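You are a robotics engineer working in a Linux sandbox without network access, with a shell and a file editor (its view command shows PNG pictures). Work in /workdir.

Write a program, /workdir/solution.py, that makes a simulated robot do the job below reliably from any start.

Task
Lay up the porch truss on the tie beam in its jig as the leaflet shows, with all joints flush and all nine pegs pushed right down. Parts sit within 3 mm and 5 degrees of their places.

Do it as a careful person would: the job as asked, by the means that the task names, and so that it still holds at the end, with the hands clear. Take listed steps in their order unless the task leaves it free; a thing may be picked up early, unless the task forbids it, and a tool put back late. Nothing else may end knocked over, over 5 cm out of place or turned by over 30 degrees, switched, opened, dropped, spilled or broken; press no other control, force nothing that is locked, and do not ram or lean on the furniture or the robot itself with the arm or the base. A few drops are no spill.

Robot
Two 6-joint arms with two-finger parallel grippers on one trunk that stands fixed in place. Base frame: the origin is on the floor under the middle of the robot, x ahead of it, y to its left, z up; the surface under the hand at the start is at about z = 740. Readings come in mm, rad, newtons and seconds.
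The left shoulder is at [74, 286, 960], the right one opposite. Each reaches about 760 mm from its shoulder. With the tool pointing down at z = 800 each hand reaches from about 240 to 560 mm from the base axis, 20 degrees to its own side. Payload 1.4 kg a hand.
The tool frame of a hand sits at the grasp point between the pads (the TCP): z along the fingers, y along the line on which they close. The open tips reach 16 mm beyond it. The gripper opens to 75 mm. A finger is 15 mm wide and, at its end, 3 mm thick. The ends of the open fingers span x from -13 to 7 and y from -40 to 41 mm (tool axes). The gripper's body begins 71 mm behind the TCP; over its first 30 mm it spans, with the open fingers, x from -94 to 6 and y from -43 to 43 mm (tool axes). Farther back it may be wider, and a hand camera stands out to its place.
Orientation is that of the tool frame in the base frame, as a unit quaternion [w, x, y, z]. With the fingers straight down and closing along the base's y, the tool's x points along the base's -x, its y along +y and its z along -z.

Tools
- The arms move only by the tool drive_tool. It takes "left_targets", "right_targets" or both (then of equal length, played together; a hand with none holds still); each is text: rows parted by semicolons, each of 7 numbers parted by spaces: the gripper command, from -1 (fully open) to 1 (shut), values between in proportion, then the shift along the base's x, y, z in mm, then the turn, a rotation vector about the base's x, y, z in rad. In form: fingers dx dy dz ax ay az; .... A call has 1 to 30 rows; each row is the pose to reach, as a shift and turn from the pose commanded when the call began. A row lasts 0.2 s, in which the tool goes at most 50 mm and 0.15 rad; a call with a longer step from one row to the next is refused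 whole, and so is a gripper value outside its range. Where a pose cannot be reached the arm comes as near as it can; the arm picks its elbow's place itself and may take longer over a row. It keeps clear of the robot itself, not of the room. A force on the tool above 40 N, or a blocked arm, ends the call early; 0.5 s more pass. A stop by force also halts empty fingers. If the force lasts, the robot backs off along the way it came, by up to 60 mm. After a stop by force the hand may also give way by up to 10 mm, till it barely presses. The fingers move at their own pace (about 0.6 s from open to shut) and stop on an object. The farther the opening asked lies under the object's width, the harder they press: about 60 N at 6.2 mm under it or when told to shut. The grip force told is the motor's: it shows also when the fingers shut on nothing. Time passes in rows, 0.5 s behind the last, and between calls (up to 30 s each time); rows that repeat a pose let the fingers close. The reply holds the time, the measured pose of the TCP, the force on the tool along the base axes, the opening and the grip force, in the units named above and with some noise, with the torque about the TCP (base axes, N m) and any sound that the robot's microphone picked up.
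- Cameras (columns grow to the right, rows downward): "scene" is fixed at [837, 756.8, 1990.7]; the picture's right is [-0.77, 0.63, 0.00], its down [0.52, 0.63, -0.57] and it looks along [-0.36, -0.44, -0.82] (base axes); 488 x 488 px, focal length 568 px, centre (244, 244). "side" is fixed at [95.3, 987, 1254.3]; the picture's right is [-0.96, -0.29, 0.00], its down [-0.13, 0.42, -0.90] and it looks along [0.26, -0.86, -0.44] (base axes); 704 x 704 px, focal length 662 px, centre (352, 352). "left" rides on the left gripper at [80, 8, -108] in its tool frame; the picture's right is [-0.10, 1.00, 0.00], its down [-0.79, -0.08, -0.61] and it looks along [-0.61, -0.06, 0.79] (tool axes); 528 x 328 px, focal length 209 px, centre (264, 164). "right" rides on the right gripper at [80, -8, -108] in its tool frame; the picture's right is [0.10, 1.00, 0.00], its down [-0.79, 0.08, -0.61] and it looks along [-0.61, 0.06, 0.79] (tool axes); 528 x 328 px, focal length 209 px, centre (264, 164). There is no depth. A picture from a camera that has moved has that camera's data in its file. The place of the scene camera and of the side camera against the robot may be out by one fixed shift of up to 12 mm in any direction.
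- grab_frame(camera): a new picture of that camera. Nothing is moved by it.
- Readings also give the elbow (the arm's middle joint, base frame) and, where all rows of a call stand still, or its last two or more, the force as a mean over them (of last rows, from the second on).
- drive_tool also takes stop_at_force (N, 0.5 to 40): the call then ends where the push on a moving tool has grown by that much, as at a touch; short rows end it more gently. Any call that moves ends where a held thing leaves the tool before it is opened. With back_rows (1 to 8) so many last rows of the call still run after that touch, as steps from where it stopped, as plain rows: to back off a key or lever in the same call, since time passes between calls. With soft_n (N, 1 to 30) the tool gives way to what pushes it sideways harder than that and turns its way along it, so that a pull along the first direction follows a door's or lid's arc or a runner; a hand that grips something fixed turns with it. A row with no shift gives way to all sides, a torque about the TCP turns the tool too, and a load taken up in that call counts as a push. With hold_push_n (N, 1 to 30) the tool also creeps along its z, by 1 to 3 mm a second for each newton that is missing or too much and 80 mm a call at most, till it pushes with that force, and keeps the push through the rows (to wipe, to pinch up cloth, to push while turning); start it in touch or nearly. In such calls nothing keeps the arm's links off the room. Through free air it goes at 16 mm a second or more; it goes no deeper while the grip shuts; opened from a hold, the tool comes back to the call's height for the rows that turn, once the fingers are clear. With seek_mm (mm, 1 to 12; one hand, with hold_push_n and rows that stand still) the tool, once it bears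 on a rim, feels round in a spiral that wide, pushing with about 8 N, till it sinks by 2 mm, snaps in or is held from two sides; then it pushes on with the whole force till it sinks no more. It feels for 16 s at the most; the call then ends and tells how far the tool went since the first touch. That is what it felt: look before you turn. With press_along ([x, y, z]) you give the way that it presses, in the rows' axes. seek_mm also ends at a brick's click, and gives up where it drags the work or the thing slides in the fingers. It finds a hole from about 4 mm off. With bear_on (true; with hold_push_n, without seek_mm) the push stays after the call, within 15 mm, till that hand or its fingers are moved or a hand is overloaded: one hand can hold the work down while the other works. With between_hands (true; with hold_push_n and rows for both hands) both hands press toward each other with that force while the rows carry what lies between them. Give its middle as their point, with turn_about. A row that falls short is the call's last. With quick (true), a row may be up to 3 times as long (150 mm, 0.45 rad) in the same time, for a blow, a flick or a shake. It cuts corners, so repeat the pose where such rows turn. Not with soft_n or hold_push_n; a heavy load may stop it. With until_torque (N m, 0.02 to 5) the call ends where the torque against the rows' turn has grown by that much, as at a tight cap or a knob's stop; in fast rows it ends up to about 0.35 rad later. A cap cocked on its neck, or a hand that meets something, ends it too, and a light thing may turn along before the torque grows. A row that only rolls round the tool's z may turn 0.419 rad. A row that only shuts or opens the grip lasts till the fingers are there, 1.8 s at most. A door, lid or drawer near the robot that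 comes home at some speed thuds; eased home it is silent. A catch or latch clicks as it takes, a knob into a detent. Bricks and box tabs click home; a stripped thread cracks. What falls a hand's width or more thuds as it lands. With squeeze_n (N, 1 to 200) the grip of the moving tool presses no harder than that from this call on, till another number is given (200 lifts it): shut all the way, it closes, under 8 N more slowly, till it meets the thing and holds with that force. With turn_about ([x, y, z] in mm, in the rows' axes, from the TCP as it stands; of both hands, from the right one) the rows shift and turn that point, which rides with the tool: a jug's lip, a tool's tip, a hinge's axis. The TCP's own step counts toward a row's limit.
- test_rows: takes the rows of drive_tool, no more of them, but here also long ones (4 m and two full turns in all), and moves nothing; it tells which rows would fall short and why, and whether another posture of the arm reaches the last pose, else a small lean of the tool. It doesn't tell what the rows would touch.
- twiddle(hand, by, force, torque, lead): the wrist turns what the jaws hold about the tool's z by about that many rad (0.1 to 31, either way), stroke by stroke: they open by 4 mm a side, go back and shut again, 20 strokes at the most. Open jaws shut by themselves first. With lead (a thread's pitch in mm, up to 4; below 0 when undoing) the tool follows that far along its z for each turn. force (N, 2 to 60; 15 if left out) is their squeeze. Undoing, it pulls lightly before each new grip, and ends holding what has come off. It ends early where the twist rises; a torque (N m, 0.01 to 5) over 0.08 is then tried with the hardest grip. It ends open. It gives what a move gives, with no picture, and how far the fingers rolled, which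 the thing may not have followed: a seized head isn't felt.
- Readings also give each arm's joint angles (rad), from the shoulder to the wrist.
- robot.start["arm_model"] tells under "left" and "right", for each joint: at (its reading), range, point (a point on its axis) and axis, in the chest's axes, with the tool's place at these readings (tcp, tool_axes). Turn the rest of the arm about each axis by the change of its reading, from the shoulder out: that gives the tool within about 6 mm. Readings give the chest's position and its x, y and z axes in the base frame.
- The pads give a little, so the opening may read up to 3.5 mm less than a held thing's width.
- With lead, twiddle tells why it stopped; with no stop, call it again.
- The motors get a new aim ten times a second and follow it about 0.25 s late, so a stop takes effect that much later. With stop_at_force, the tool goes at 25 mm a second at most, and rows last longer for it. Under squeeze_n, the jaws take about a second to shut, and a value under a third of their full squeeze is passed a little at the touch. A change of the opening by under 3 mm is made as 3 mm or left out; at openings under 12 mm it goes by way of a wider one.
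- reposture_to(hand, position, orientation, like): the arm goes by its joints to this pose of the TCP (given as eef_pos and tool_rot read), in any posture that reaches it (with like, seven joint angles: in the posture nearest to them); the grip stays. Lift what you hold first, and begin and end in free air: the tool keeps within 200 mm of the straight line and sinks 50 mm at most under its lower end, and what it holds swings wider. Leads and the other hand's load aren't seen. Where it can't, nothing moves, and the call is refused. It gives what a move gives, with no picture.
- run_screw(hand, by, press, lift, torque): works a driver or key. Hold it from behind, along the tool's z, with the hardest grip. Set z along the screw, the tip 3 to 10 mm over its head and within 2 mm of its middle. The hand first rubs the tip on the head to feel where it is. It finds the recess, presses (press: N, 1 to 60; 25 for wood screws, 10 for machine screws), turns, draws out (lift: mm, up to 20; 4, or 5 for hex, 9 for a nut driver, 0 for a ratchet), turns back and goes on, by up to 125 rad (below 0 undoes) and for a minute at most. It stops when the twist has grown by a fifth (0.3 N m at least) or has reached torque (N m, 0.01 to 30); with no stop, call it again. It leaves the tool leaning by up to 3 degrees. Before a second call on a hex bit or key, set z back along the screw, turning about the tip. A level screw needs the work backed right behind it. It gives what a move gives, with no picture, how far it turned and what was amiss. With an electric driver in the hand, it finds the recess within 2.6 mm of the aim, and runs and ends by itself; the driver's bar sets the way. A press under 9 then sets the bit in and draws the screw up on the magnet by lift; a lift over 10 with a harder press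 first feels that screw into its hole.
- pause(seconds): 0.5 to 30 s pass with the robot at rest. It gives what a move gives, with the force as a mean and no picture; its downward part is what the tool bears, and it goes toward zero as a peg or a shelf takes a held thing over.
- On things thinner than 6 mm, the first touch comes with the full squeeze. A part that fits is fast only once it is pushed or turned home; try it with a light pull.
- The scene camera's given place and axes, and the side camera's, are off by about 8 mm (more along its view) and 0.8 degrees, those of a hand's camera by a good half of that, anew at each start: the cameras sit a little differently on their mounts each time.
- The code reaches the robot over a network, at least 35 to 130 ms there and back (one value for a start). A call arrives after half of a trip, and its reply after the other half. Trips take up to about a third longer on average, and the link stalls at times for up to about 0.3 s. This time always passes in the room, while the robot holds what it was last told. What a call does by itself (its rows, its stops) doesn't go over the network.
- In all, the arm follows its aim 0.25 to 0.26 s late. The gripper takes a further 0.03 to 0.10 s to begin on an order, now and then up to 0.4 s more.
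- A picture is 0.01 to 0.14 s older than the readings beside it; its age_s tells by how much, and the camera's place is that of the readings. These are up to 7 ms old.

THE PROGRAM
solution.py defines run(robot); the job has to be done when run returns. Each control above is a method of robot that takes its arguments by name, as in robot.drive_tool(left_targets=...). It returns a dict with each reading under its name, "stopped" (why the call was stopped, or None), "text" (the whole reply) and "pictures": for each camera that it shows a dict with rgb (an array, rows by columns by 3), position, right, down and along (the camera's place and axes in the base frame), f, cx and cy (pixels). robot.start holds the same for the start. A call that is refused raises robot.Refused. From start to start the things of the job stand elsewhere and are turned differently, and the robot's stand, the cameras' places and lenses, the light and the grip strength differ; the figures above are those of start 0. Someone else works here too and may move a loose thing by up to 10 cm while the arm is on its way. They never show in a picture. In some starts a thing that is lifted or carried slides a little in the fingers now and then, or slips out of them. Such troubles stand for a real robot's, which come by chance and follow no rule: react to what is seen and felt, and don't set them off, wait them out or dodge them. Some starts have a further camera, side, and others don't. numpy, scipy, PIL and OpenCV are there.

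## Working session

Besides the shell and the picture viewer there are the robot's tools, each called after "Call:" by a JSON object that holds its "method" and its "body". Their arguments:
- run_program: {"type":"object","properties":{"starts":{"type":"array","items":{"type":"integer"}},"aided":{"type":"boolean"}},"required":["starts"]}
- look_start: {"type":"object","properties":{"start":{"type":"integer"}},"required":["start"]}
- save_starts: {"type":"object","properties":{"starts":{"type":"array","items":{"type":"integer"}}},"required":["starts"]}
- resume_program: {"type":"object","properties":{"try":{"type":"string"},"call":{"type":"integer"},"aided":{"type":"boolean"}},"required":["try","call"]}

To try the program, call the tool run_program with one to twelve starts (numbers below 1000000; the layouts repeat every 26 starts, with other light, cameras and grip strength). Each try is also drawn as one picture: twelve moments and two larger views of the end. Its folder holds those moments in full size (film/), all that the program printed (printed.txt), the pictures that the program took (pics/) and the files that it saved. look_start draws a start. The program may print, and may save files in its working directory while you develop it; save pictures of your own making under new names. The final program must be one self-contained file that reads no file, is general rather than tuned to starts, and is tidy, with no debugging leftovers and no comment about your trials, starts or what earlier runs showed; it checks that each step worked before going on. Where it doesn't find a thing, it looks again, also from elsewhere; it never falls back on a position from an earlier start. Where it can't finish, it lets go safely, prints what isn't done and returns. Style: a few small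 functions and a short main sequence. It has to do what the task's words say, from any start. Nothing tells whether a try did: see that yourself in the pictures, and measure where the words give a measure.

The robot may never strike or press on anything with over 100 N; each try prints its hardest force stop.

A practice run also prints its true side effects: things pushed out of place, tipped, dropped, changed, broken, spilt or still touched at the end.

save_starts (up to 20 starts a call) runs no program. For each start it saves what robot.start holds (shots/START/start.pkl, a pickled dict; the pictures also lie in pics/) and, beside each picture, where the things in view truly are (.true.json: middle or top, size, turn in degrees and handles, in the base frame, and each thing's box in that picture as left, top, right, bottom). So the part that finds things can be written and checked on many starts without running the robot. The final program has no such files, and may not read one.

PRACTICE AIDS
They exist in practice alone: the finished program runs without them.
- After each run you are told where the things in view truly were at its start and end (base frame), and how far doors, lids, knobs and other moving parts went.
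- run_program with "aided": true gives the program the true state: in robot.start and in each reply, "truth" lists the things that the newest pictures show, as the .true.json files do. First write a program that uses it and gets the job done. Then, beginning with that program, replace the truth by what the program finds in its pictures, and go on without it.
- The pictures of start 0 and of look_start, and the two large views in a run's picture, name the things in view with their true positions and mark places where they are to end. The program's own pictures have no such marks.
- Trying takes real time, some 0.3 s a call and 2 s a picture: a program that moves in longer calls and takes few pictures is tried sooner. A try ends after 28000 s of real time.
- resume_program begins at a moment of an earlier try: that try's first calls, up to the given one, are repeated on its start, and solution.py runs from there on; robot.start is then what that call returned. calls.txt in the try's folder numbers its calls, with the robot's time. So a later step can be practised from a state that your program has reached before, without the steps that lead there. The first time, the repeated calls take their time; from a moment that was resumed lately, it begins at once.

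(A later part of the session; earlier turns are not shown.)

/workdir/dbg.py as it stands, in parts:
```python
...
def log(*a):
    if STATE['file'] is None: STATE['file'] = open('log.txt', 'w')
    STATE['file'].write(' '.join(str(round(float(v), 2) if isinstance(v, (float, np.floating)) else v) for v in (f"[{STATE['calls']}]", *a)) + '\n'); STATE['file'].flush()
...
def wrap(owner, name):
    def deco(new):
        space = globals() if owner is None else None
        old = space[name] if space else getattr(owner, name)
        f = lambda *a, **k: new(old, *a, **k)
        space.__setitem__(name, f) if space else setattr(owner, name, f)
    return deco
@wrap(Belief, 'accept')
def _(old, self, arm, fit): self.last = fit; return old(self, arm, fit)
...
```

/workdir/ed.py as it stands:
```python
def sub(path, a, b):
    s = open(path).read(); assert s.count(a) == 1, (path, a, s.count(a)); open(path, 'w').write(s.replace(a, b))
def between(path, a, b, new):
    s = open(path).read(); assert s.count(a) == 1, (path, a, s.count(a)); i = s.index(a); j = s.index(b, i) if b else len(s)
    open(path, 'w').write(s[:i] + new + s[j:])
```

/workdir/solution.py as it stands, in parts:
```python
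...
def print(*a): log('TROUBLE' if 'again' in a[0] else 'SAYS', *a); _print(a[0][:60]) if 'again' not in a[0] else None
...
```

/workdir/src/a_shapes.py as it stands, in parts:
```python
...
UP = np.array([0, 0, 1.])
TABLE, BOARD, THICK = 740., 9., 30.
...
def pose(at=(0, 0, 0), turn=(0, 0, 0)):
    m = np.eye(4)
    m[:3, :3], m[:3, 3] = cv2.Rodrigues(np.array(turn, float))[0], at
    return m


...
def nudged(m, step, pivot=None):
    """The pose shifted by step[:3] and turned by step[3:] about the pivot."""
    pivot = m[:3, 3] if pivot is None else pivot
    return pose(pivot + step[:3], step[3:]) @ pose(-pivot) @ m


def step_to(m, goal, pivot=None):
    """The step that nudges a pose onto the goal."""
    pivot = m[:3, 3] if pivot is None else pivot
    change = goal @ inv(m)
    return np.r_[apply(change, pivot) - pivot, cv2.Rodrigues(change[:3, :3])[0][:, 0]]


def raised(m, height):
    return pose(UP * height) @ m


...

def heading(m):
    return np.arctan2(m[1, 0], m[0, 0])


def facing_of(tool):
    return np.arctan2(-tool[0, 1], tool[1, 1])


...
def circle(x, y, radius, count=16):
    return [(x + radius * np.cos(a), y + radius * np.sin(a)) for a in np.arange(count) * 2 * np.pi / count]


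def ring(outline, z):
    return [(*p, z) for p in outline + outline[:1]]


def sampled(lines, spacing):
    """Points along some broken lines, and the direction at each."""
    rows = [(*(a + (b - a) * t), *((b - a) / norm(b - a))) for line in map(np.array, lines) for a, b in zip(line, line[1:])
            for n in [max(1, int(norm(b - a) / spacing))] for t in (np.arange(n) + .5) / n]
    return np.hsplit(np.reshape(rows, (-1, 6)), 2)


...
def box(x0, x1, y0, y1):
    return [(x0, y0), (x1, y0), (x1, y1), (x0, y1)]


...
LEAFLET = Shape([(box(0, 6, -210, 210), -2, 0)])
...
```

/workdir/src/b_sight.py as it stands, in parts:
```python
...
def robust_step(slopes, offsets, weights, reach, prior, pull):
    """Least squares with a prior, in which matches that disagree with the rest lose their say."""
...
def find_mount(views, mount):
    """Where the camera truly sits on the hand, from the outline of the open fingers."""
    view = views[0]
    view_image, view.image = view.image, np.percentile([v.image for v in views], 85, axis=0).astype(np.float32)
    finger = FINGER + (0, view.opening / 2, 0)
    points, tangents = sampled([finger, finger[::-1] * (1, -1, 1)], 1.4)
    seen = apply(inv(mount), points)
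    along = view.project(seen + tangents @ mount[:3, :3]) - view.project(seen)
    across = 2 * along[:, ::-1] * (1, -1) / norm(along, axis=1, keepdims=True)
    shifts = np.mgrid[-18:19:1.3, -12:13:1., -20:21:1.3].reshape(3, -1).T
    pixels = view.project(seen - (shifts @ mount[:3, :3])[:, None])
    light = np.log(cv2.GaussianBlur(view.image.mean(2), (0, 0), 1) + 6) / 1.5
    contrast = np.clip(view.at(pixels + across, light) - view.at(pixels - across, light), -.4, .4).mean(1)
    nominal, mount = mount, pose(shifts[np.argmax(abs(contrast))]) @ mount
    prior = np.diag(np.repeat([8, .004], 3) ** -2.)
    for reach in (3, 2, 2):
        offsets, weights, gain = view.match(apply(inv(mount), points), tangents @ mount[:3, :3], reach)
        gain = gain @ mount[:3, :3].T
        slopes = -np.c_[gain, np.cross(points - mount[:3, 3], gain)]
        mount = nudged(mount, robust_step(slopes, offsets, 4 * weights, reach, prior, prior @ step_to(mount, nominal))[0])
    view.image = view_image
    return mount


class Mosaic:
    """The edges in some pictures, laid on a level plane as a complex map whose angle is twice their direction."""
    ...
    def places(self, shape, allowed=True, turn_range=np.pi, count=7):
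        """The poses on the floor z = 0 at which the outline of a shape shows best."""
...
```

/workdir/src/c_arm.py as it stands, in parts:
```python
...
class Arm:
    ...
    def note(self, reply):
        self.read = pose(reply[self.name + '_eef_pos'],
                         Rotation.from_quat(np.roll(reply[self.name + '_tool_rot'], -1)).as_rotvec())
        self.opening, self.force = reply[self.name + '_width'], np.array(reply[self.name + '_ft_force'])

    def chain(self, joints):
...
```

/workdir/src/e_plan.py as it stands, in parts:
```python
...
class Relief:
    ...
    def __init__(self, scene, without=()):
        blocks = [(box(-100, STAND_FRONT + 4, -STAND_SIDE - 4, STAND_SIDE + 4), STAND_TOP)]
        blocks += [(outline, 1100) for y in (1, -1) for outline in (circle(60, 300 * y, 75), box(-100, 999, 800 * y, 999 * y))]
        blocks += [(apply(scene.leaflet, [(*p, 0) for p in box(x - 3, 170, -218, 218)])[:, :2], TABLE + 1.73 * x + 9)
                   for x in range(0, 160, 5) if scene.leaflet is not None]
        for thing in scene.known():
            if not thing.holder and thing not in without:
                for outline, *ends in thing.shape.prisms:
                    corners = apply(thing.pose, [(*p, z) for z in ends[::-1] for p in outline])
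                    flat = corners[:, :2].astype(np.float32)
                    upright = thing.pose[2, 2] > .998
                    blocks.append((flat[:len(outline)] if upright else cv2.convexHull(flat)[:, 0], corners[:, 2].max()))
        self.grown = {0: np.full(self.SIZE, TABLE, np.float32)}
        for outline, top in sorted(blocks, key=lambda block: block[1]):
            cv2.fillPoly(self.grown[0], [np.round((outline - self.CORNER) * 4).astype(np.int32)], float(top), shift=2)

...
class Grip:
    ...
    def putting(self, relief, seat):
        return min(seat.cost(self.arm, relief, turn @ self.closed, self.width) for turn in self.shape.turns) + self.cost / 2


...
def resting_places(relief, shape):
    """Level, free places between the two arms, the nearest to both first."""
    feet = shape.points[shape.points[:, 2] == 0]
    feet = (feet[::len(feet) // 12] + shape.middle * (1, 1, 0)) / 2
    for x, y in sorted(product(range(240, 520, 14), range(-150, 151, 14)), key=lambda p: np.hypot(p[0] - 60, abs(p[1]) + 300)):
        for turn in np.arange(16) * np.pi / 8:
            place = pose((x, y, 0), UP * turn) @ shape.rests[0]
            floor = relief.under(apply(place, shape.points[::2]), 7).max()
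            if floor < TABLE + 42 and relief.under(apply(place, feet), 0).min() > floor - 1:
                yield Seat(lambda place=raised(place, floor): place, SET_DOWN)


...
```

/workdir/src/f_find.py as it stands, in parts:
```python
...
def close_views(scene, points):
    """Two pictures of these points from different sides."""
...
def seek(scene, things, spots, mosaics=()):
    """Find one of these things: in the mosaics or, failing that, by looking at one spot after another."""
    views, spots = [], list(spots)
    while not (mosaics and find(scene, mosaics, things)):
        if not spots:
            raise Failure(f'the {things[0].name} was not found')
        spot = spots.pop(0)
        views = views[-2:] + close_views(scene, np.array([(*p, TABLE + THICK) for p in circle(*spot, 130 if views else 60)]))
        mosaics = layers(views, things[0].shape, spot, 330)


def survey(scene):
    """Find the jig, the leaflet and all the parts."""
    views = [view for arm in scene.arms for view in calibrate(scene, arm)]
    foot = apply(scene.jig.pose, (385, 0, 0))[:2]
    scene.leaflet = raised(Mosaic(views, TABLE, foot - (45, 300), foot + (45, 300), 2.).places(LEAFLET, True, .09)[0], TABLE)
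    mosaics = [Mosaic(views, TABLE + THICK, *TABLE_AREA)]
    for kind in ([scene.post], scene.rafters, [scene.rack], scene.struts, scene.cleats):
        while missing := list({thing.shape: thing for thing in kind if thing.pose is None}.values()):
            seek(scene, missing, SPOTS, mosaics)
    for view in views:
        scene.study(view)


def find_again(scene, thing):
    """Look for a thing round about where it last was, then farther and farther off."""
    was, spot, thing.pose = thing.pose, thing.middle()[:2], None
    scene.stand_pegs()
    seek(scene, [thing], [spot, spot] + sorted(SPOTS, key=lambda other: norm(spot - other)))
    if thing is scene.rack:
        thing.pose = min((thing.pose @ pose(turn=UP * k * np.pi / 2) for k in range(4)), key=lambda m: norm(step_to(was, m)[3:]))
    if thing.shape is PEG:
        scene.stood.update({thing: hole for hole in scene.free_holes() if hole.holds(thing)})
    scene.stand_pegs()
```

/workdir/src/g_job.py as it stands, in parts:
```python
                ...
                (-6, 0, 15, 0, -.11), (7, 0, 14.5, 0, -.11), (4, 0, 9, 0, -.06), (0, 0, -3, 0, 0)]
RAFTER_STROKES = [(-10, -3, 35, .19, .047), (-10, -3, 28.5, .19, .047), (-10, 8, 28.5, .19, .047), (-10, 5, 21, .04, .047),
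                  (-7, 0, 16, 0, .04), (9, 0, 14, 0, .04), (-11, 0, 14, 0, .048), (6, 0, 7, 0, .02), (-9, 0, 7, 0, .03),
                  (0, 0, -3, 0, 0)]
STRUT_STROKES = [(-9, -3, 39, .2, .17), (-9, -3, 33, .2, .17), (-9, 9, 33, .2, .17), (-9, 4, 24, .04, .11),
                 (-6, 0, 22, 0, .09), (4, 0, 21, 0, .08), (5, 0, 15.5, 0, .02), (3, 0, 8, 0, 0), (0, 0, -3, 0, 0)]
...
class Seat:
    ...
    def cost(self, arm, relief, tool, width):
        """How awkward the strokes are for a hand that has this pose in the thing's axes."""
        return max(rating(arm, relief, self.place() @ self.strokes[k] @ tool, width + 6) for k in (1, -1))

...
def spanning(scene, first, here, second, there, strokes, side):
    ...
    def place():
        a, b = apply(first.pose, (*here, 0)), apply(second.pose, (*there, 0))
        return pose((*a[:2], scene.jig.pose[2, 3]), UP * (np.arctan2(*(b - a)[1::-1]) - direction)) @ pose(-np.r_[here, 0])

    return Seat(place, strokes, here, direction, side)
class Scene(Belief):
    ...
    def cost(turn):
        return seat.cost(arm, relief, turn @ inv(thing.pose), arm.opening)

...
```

```bash
cd /workdir; ls -la . src old | cut -c20-120; for d in runs/02*; do echo -n "$(basename $d):$(ls $d | wc -l) "; done; echo; ls shots | wc -l; ps aux | head -20 | cut -c1-150
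```

```text
 agent   4096 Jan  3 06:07 .
 root    4096 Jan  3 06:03 ..
 agent   3604 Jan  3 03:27 NOTES.md
 agent   4096 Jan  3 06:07 __pycache__
 agent   6286 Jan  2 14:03 ba.py
 agent    104 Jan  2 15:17 build.sh
 agent 103870 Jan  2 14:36 calib.pkl
 agent   6296 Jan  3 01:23 dbg.py
 agent   1416 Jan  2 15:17 dbgtools.py
 agent    378 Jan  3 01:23 dev.py
 agent    336 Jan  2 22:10 ed.py
 agent   1754 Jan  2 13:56 exp_head.py
 agent   7460 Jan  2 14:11 fing.pkl
 agent   4350 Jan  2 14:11 fing.py
 agent    474 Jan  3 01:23 g.sh
 agent   6436 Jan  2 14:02 geo.py
 agent   1430 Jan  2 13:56 kin.py
 agent     78 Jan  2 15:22 l.sh
 agent   4096 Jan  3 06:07 old
 agent   4096 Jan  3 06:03 pics
 agent   1061 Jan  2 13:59 rect.py
 agent   1065 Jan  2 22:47 replay.py
 agent   4096 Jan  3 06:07 runs
 agent    560 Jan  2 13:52 sheet.py
 agent   4096 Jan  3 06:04 shots
 agent    340 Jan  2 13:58 show.py
 agent    494 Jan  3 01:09 sl.py
 agent  73765 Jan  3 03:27 solution.py
 agent   4096 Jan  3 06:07 src
 agent   4096 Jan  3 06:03 start0
 agent   1981 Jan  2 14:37 t10.py
 agent   1007 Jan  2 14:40 t11.py
 agent   1132 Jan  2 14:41 t12.py
 agent   2268 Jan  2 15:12 t13.py
 agent    788 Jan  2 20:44 t14.py
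 agent    668 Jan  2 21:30 t15.py
 agent   1530 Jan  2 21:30 t16.py
 agent    600 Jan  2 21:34 t17.py
 agent    665 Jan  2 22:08 t18.py
 agent   2059 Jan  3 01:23 t19.py
 agent    778 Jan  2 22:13 t20.py
 agent   1308 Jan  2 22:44 t21.py
 agent    395 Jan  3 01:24 t22.py
 agent    553 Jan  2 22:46 t23.py
 agent   2340 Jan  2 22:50 t24.py
 agent   1484 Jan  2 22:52 t25.py
 agent    847 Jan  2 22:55 t26.py
 agent   1055 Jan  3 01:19 t27.py
 agent   1899 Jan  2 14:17 t6.py
 agent   1011 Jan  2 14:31 t7.py
 agent   1928 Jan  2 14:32 t8.py
 agent   1683 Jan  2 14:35 t9.py
 agent   4096 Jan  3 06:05 v
 agent    901 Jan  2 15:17 vw.py
 agent    592 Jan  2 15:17 x1.py
 agent   1011 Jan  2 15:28 x2.py
 agent   1015 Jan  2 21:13 x3.py
 agent      0 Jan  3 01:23 x4.py
 agent    140 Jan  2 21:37 x5.py
 agent   1843 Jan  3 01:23 x6.py
 agent    777 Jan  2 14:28 x_survey.py



 agent 4096 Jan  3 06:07 .
 agent 4096 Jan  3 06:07 ..
 agent  395 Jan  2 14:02 mask.py
 agent  820 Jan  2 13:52 ov.py
 agent 4096 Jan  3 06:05 src_021
 agent 4096 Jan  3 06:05 src_023
 agent 4096 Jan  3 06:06 src_024
 agent 4096 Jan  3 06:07 src_026
 agent 1057 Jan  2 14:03 t1.py
 agent  867 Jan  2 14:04 t2.py
 agent  620 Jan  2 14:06 t3.py
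 agent 1970 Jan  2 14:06 t4.py
 agent  896 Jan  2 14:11 t5.py



 agent  4096 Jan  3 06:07 .
 agent  4096 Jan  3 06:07 ..
 agent  9671 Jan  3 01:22 a_shapes.py
 agent 12932 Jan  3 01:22 b_sight.py
 agent  6922 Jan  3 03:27 c_arm.py
 agent  5204 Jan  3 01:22 d_scene.py
 agent  8926 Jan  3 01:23 e_plan.py
 agent  7879 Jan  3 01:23 f_find.py
 agent 13799 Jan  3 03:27 g_job.py
020_start29:164 020_start30:192 020_start32:204 020_start34:33 021_start33:178 021_start35:43 021_start36:183 021_start37:193 021_start39:169 021_start42:180 021_start44:197 021_start60:45 023_start35:169 023_start48:168 023_start49:185 023_start60:211 024_start52:185 024_start53:169 024_start54:183 024_start56:179 024_start58:183 024_start64:174 024_start65:171 024_start67:176 024_start69:169 024_start71:171 024_start72:178 024_start73:177 025_start0:242 025_start1:195 025_start2:223 025_start3:275 026_start100:0 026_start101:0 026_start102:0 026_start103:0 026_start85:0 026_start86:0 026_start87:0 026_start88:0 026_start89:0 026_start92:0 026_start94:0 026_start96:0 027_start86:0 
41
USER       PID %CPU %MEM    VSZ   RSS TTY      STAT START   TIME COMMAND
root         1  5.1  0.3  62776 12336 ?        S<Ll 06:03   0:15 /process_api --firecracker-init --addr 0.0.0.0:2024 --max-ws-buffer-size 32768 --bloc
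root         2  0.0  0.0      0     0 ?        S    06:03   0:00 [kthreadd]
root         3  0.0  0.0      0     0 ?        S    06:03   0:00 [pool_workqueue_release]
root         4  0.0  0.0      0     0 ?        I<   06:03   0:00 [kworker/R-rcu_gp]
root         5  0.0  0.0      0     0 ?        I<   06:03   0:00 [kworker/R-sync_wq]
root         6  0.0  0.0      0     0 ?        I<   06:03   0:00 [kworker/R-kvfree_rcu_reclaim]
root         7  0.0  0.0      0     0 ?        I<   06:03   0:00 [kworker/R-slub_flushwq]
root         8  0.0  0.0      0     0 ?        I<   06:03   0:00 [kworker/R-netns]
root         9  0.0  0.0      0     0 ?        I    06:03   0:00 [kworker/0:0-cgroup_pidlist_destroy]
root        10  0.0  0.0      0     0 ?        I<   06:03   0:00 [kworker/0:0H-kblockd]
root        11  0.0  0.0      0     0 ?        I    06:03   0:00 [kworker/0:1-events]
root        12  0.1  0.0      0     0 ?        I    06:03   0:00 [kworker/u8:0-ext4-rsv-conversion]
root        13  0.0  0.0      0     0 ?        I<   06:03   0:00 [kworker/R-mm_percpu_wq]
root        14  0.0  0.0      0     0 ?        S    06:03   0:00 [ksoftirqd/0]
root        15  0.0  0.0      0     0 ?        I    06:03   0:00 [rcu_preempt]
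root        16  0.0  0.0      0     0 ?        S    06:03   0:00 [rcu_exp_par_gp_kthread_worker/0]
root        17  0.0  0.0      0     0 ?        S    06:03   0:00 [rcu_exp_gp_kthread_worker]
root        18  0.0  0.0      0     0 ?        S    06:03   0:00 [migration/0]
root        19  0.0  0.0      0     0 ?        I<   06:03   0:00 [kworker/R-vmap_drain]
```

```bash
cd /workdir && du -sh shots v pics old start0 2>/dev/null; for d in runs/0[01]* runs/020* runs/021* runs/023*; do case $d in runs/007*) ;; *) find $d -type f \( -name '*.pkl' -o -name '*.png' \) -delete;; esac; done; for s in 53 54 56 58 64 65 67 69 71 72; do rm -f runs/024_start$s/view*.pkl; done; du -sh runs .; sed -n '/^CK=/,$p' solution.py | tail -n +2 > x7.py; cat > b7.sh <<'E'
#!/bin/bash
# b7.sh try seed modes
cd /workdir; (cat src/[a-z]_*.py dbg.py; echo "CK='/workdir/runs/$1/ck_7.pkl'; SEED=$2; MODES='$3'.split()"; cat x7.py) > solution.py; python -m py_compile solution.py; grep "CHECKPOINT 7 " runs/$1/log.txt
E
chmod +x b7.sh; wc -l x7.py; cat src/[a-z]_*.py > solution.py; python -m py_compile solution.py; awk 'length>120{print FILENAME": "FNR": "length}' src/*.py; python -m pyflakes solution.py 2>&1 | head
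```

```text
195M	shots
5.5M	v
4.0K	pics
276K	old
1.6M	start0
1.1G	runs
203M	.
35 x7.py
src/a_shapes.py: 87: 123
src/b_sight.py: 188: 122
src/e_plan.py: 15: 127
src/e_plan.py: 87: 124
src/e_plan.py: 98: 127
src/f_find.py: 136: 125
src/f_find.py: 144: 125
src/f_find.py: 159: 129
src/g_job.py: 9: 123
src/g_job.py: 49: 123
python3.13: No module named pyflakes
```

```bash
cd /workdir && python - <<'E'
from ed import *
sub('src/a_shapes.py','''    rows = [(*(a + (b - a) * t), *((b - a) / norm(b - a))) for line in map(np.array, lines) for a, b in zip(line, line[1:])
            for n in''','''    rows = [(*(a + (b - a) * t), *((b - a) / norm(b - a)))
            for line in map(np.array, lines) for a, b in zip(line, line[1:])
            for n in''')
sub('src/b_sight.py','''        mount = nudged(mount, robust_step(slopes, offsets, 4 * weights, reach, prior, prior @ step_to(mount, nominal))[0])
''','''        step, _ = robust_step(slopes, offsets, 4 * weights, reach, prior, prior @ step_to(mount, nominal))
        mount = nudged(mount, step)
''')
sub('src/e_plan.py','''        blocks += [(outline, 1100) for y in (1, -1) for outline in (circle(60, 300 * y, 75), box(-100, 999, 800 * y, 999 * y))]
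''','''        blocks += [(outline, 1100) for y in (1, -1)
                   for outline in (circle(60, 300 * y, 75), box(-100, 999, 800 * y, 999 * y))]
''')
sub('src/e_plan.py','''        return min(seat.cost(self.arm, relief, turn @ self.closed, self.width) for turn in self.shape.turns) + self.cost / 2
''','''        costs = [seat.cost(self.arm, relief, turn @ self.closed, self.width) for turn in self.shape.turns]
        return min(costs) + self.cost / 2
''')
sub('src/e_plan.py','''    for x, y in sorted(product(range(240, 520, 14), range(-150, 151, 14)), key=lambda p: np.hypot(p[0] - 60, abs(p[1]) + 300)):
''','''    spots = product(range(240, 520, 14), range(-150, 151, 14))
    for x, y in sorted(spots, key=lambda spot: np.hypot(spot[0] - 60, abs(spot[1]) + 300)):
''')
sub('src/f_find.py','''        views = views[-2:] + close_views(scene, np.array([(*p, TABLE + THICK) for p in circle(*spot, 130 if views else 60)]))
''','''        area = np.array(ring(circle(*spot, 130 if views else 60), TABLE + THICK)[1:])
        views = views[-2:] + close_views(scene, area)
''')
sub('src/f_find.py','''    scene.leaflet = raised(Mosaic(views, TABLE, foot - (45, 300), foot + (45, 300), 2.).places(LEAFLET, True, .09)[0], TABLE)
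''','''    strip = Mosaic(views, TABLE, foot - (45, 300), foot + (45, 300), 2.)
    scene.leaflet = raised(strip.places(LEAFLET, turn_range=.09)[0], TABLE)
''')
sub('src/f_find.py','''        thing.pose = min((thing.pose @ pose(turn=UP * k * np.pi / 2) for k in range(4)), key=lambda m: norm(step_to(was, m)[3:]))
''','''        alike = [thing.pose @ pose(turn=UP * k * np.pi / 2) for k in range(4)]
        thing.pose = min(alike, key=lambda place: norm(step_to(was, place)[3:]))
''')
between('src/g_job.py','RAFTER_STROKES = ','STRUT_STROKES = ','''RAFTER_STROKES = [(-10, -3, 35, .19, .047), (-10, -3, 28.5, .19, .047), (-10, 8, 28.5, .19, .047),
                  (-10, 5, 21, .04, .047), (-7, 0, 16, 0, .04), (9, 0, 14, 0, .04), (-11, 0, 14, 0, .048),
                  (6, 0, 7, 0, .02), (-9, 0, 7, 0, .03), (0, 0, -3, 0, 0)]
''')
E
cat src/[a-z]_*.py > solution.py; cat > lint.py <<'E'
import ast,collections,re
src=open('solution.py').read(); t=ast.parse(src)
defs=[];uses=collections.Counter()
for n in ast.walk(t):
    if isinstance(n,(ast.FunctionDef,ast.ClassDef)): defs.append(n.name)
    elif isinstance(n,ast.Name): (uses.update([n.id]) if isinstance(n.ctx,ast.Load) else defs.append(n.id))
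    elif isinstance(n,ast.Attribute): (uses.update([n.attr]) if isinstance(n.ctx,ast.Load) else defs.append(n.attr))
    elif isinstance(n,ast.alias): defs.append(n.asname or n.name)
    elif isinstance(n,ast.arg): defs.append(n.arg)
print('unused',sorted({d for d in defs if not uses[d]}))
print('long',[(i+1,len(l)) for i,l in enumerate(src.split('\n')) if len(l)>120], 'lines',src.count('\n'))
print('big',sorted([(n.end_lineno-n.lineno+1,n.name) for n in ast.walk(t) if isinstance(n,ast.FunctionDef)])[-8:])
E
python lint.py; cp -r src old/src_028; cp solution.py old/solution_028.py
```

```text
unused ['_', 'force', 'heading', 'run']
long [(1051, 123)] lines 1292
big [(19, 'match'), (20, 'find'), (20, 'fit'), (22, 'plan'), (23, 'find_mount'), (23, 'work_in'), (24, '__init__'), (27, 'travel')]
```

```bash
cd /workdir && sed -n 1051p solution.py; python - <<'E'
from ed import *
between('src/a_shapes.py','def heading(','def facing_of(','')
sub('src/c_arm.py','''        self.opening, self.force = reply[self.name + '_width'], np.array(reply[self.name + '_ft_force'])
''','''        self.opening = reply[self.name + '_width']
''')
sub('src/g_job.py','''        return pose((*a[:2], scene.jig.pose[2, 3]), UP * (np.arctan2(*(b - a)[1::-1]) - direction)) @ pose(-np.r_[here, 0])
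''','''        turn = np.arctan2(b[1] - a[1], b[0] - a[0]) - direction
        return pose((*a[:2], scene.jig.pose[2, 3]), UP * turn) @ pose(-np.r_[here, 0])
''')
sub('dbg.py',"@wrap(Belief, 'accept')","""def heading(m): return np.arctan2(m[1, 0], m[0, 0])
@wrap(Arm, 'note')
def _(old, self, reply): old(self, reply); self.force = np.array(reply[self.name + '_ft_force'])
@wrap(Belief, 'accept')""")
E
cat dev.py; cat src/[a-z]_*.py > solution.py; python lint.py; python -c "import solution"; rm -rf old/src_028; cp -r src old/src_028; cp solution.py old/solution_028.py
```

```text
        return pose((*a[:2], scene.jig.pose[2, 3]), UP * (np.arctan2(*(b - a)[1::-1]) - direction)) @ pose(-np.r_[here, 0])
import pickle,json,time,glob,sys,numpy as np
from PIL import Image
from sheet import sheet
import os
exec(''.join(open(f).read() for f in sorted(glob.glob('/workdir/src/[a-z]_*.py'))),globals())
np.set_printoptions(precision=2,suppress=True,linewidth=200)
DEG=np.array([1,1,1,57.3,57.3,57.3])
exec(open('/workdir/dbgtools.py').read(),globals())
class Rb: pass
new_scene = Scene
unused ['_', 'run']
long [] lines 1289
big [(19, 'match'), (20, 'find'), (20, 'fit'), (22, 'plan'), (23, 'find_mount'), (23, 'work_in'), (24, '__init__'), (27, 'travel')]
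```

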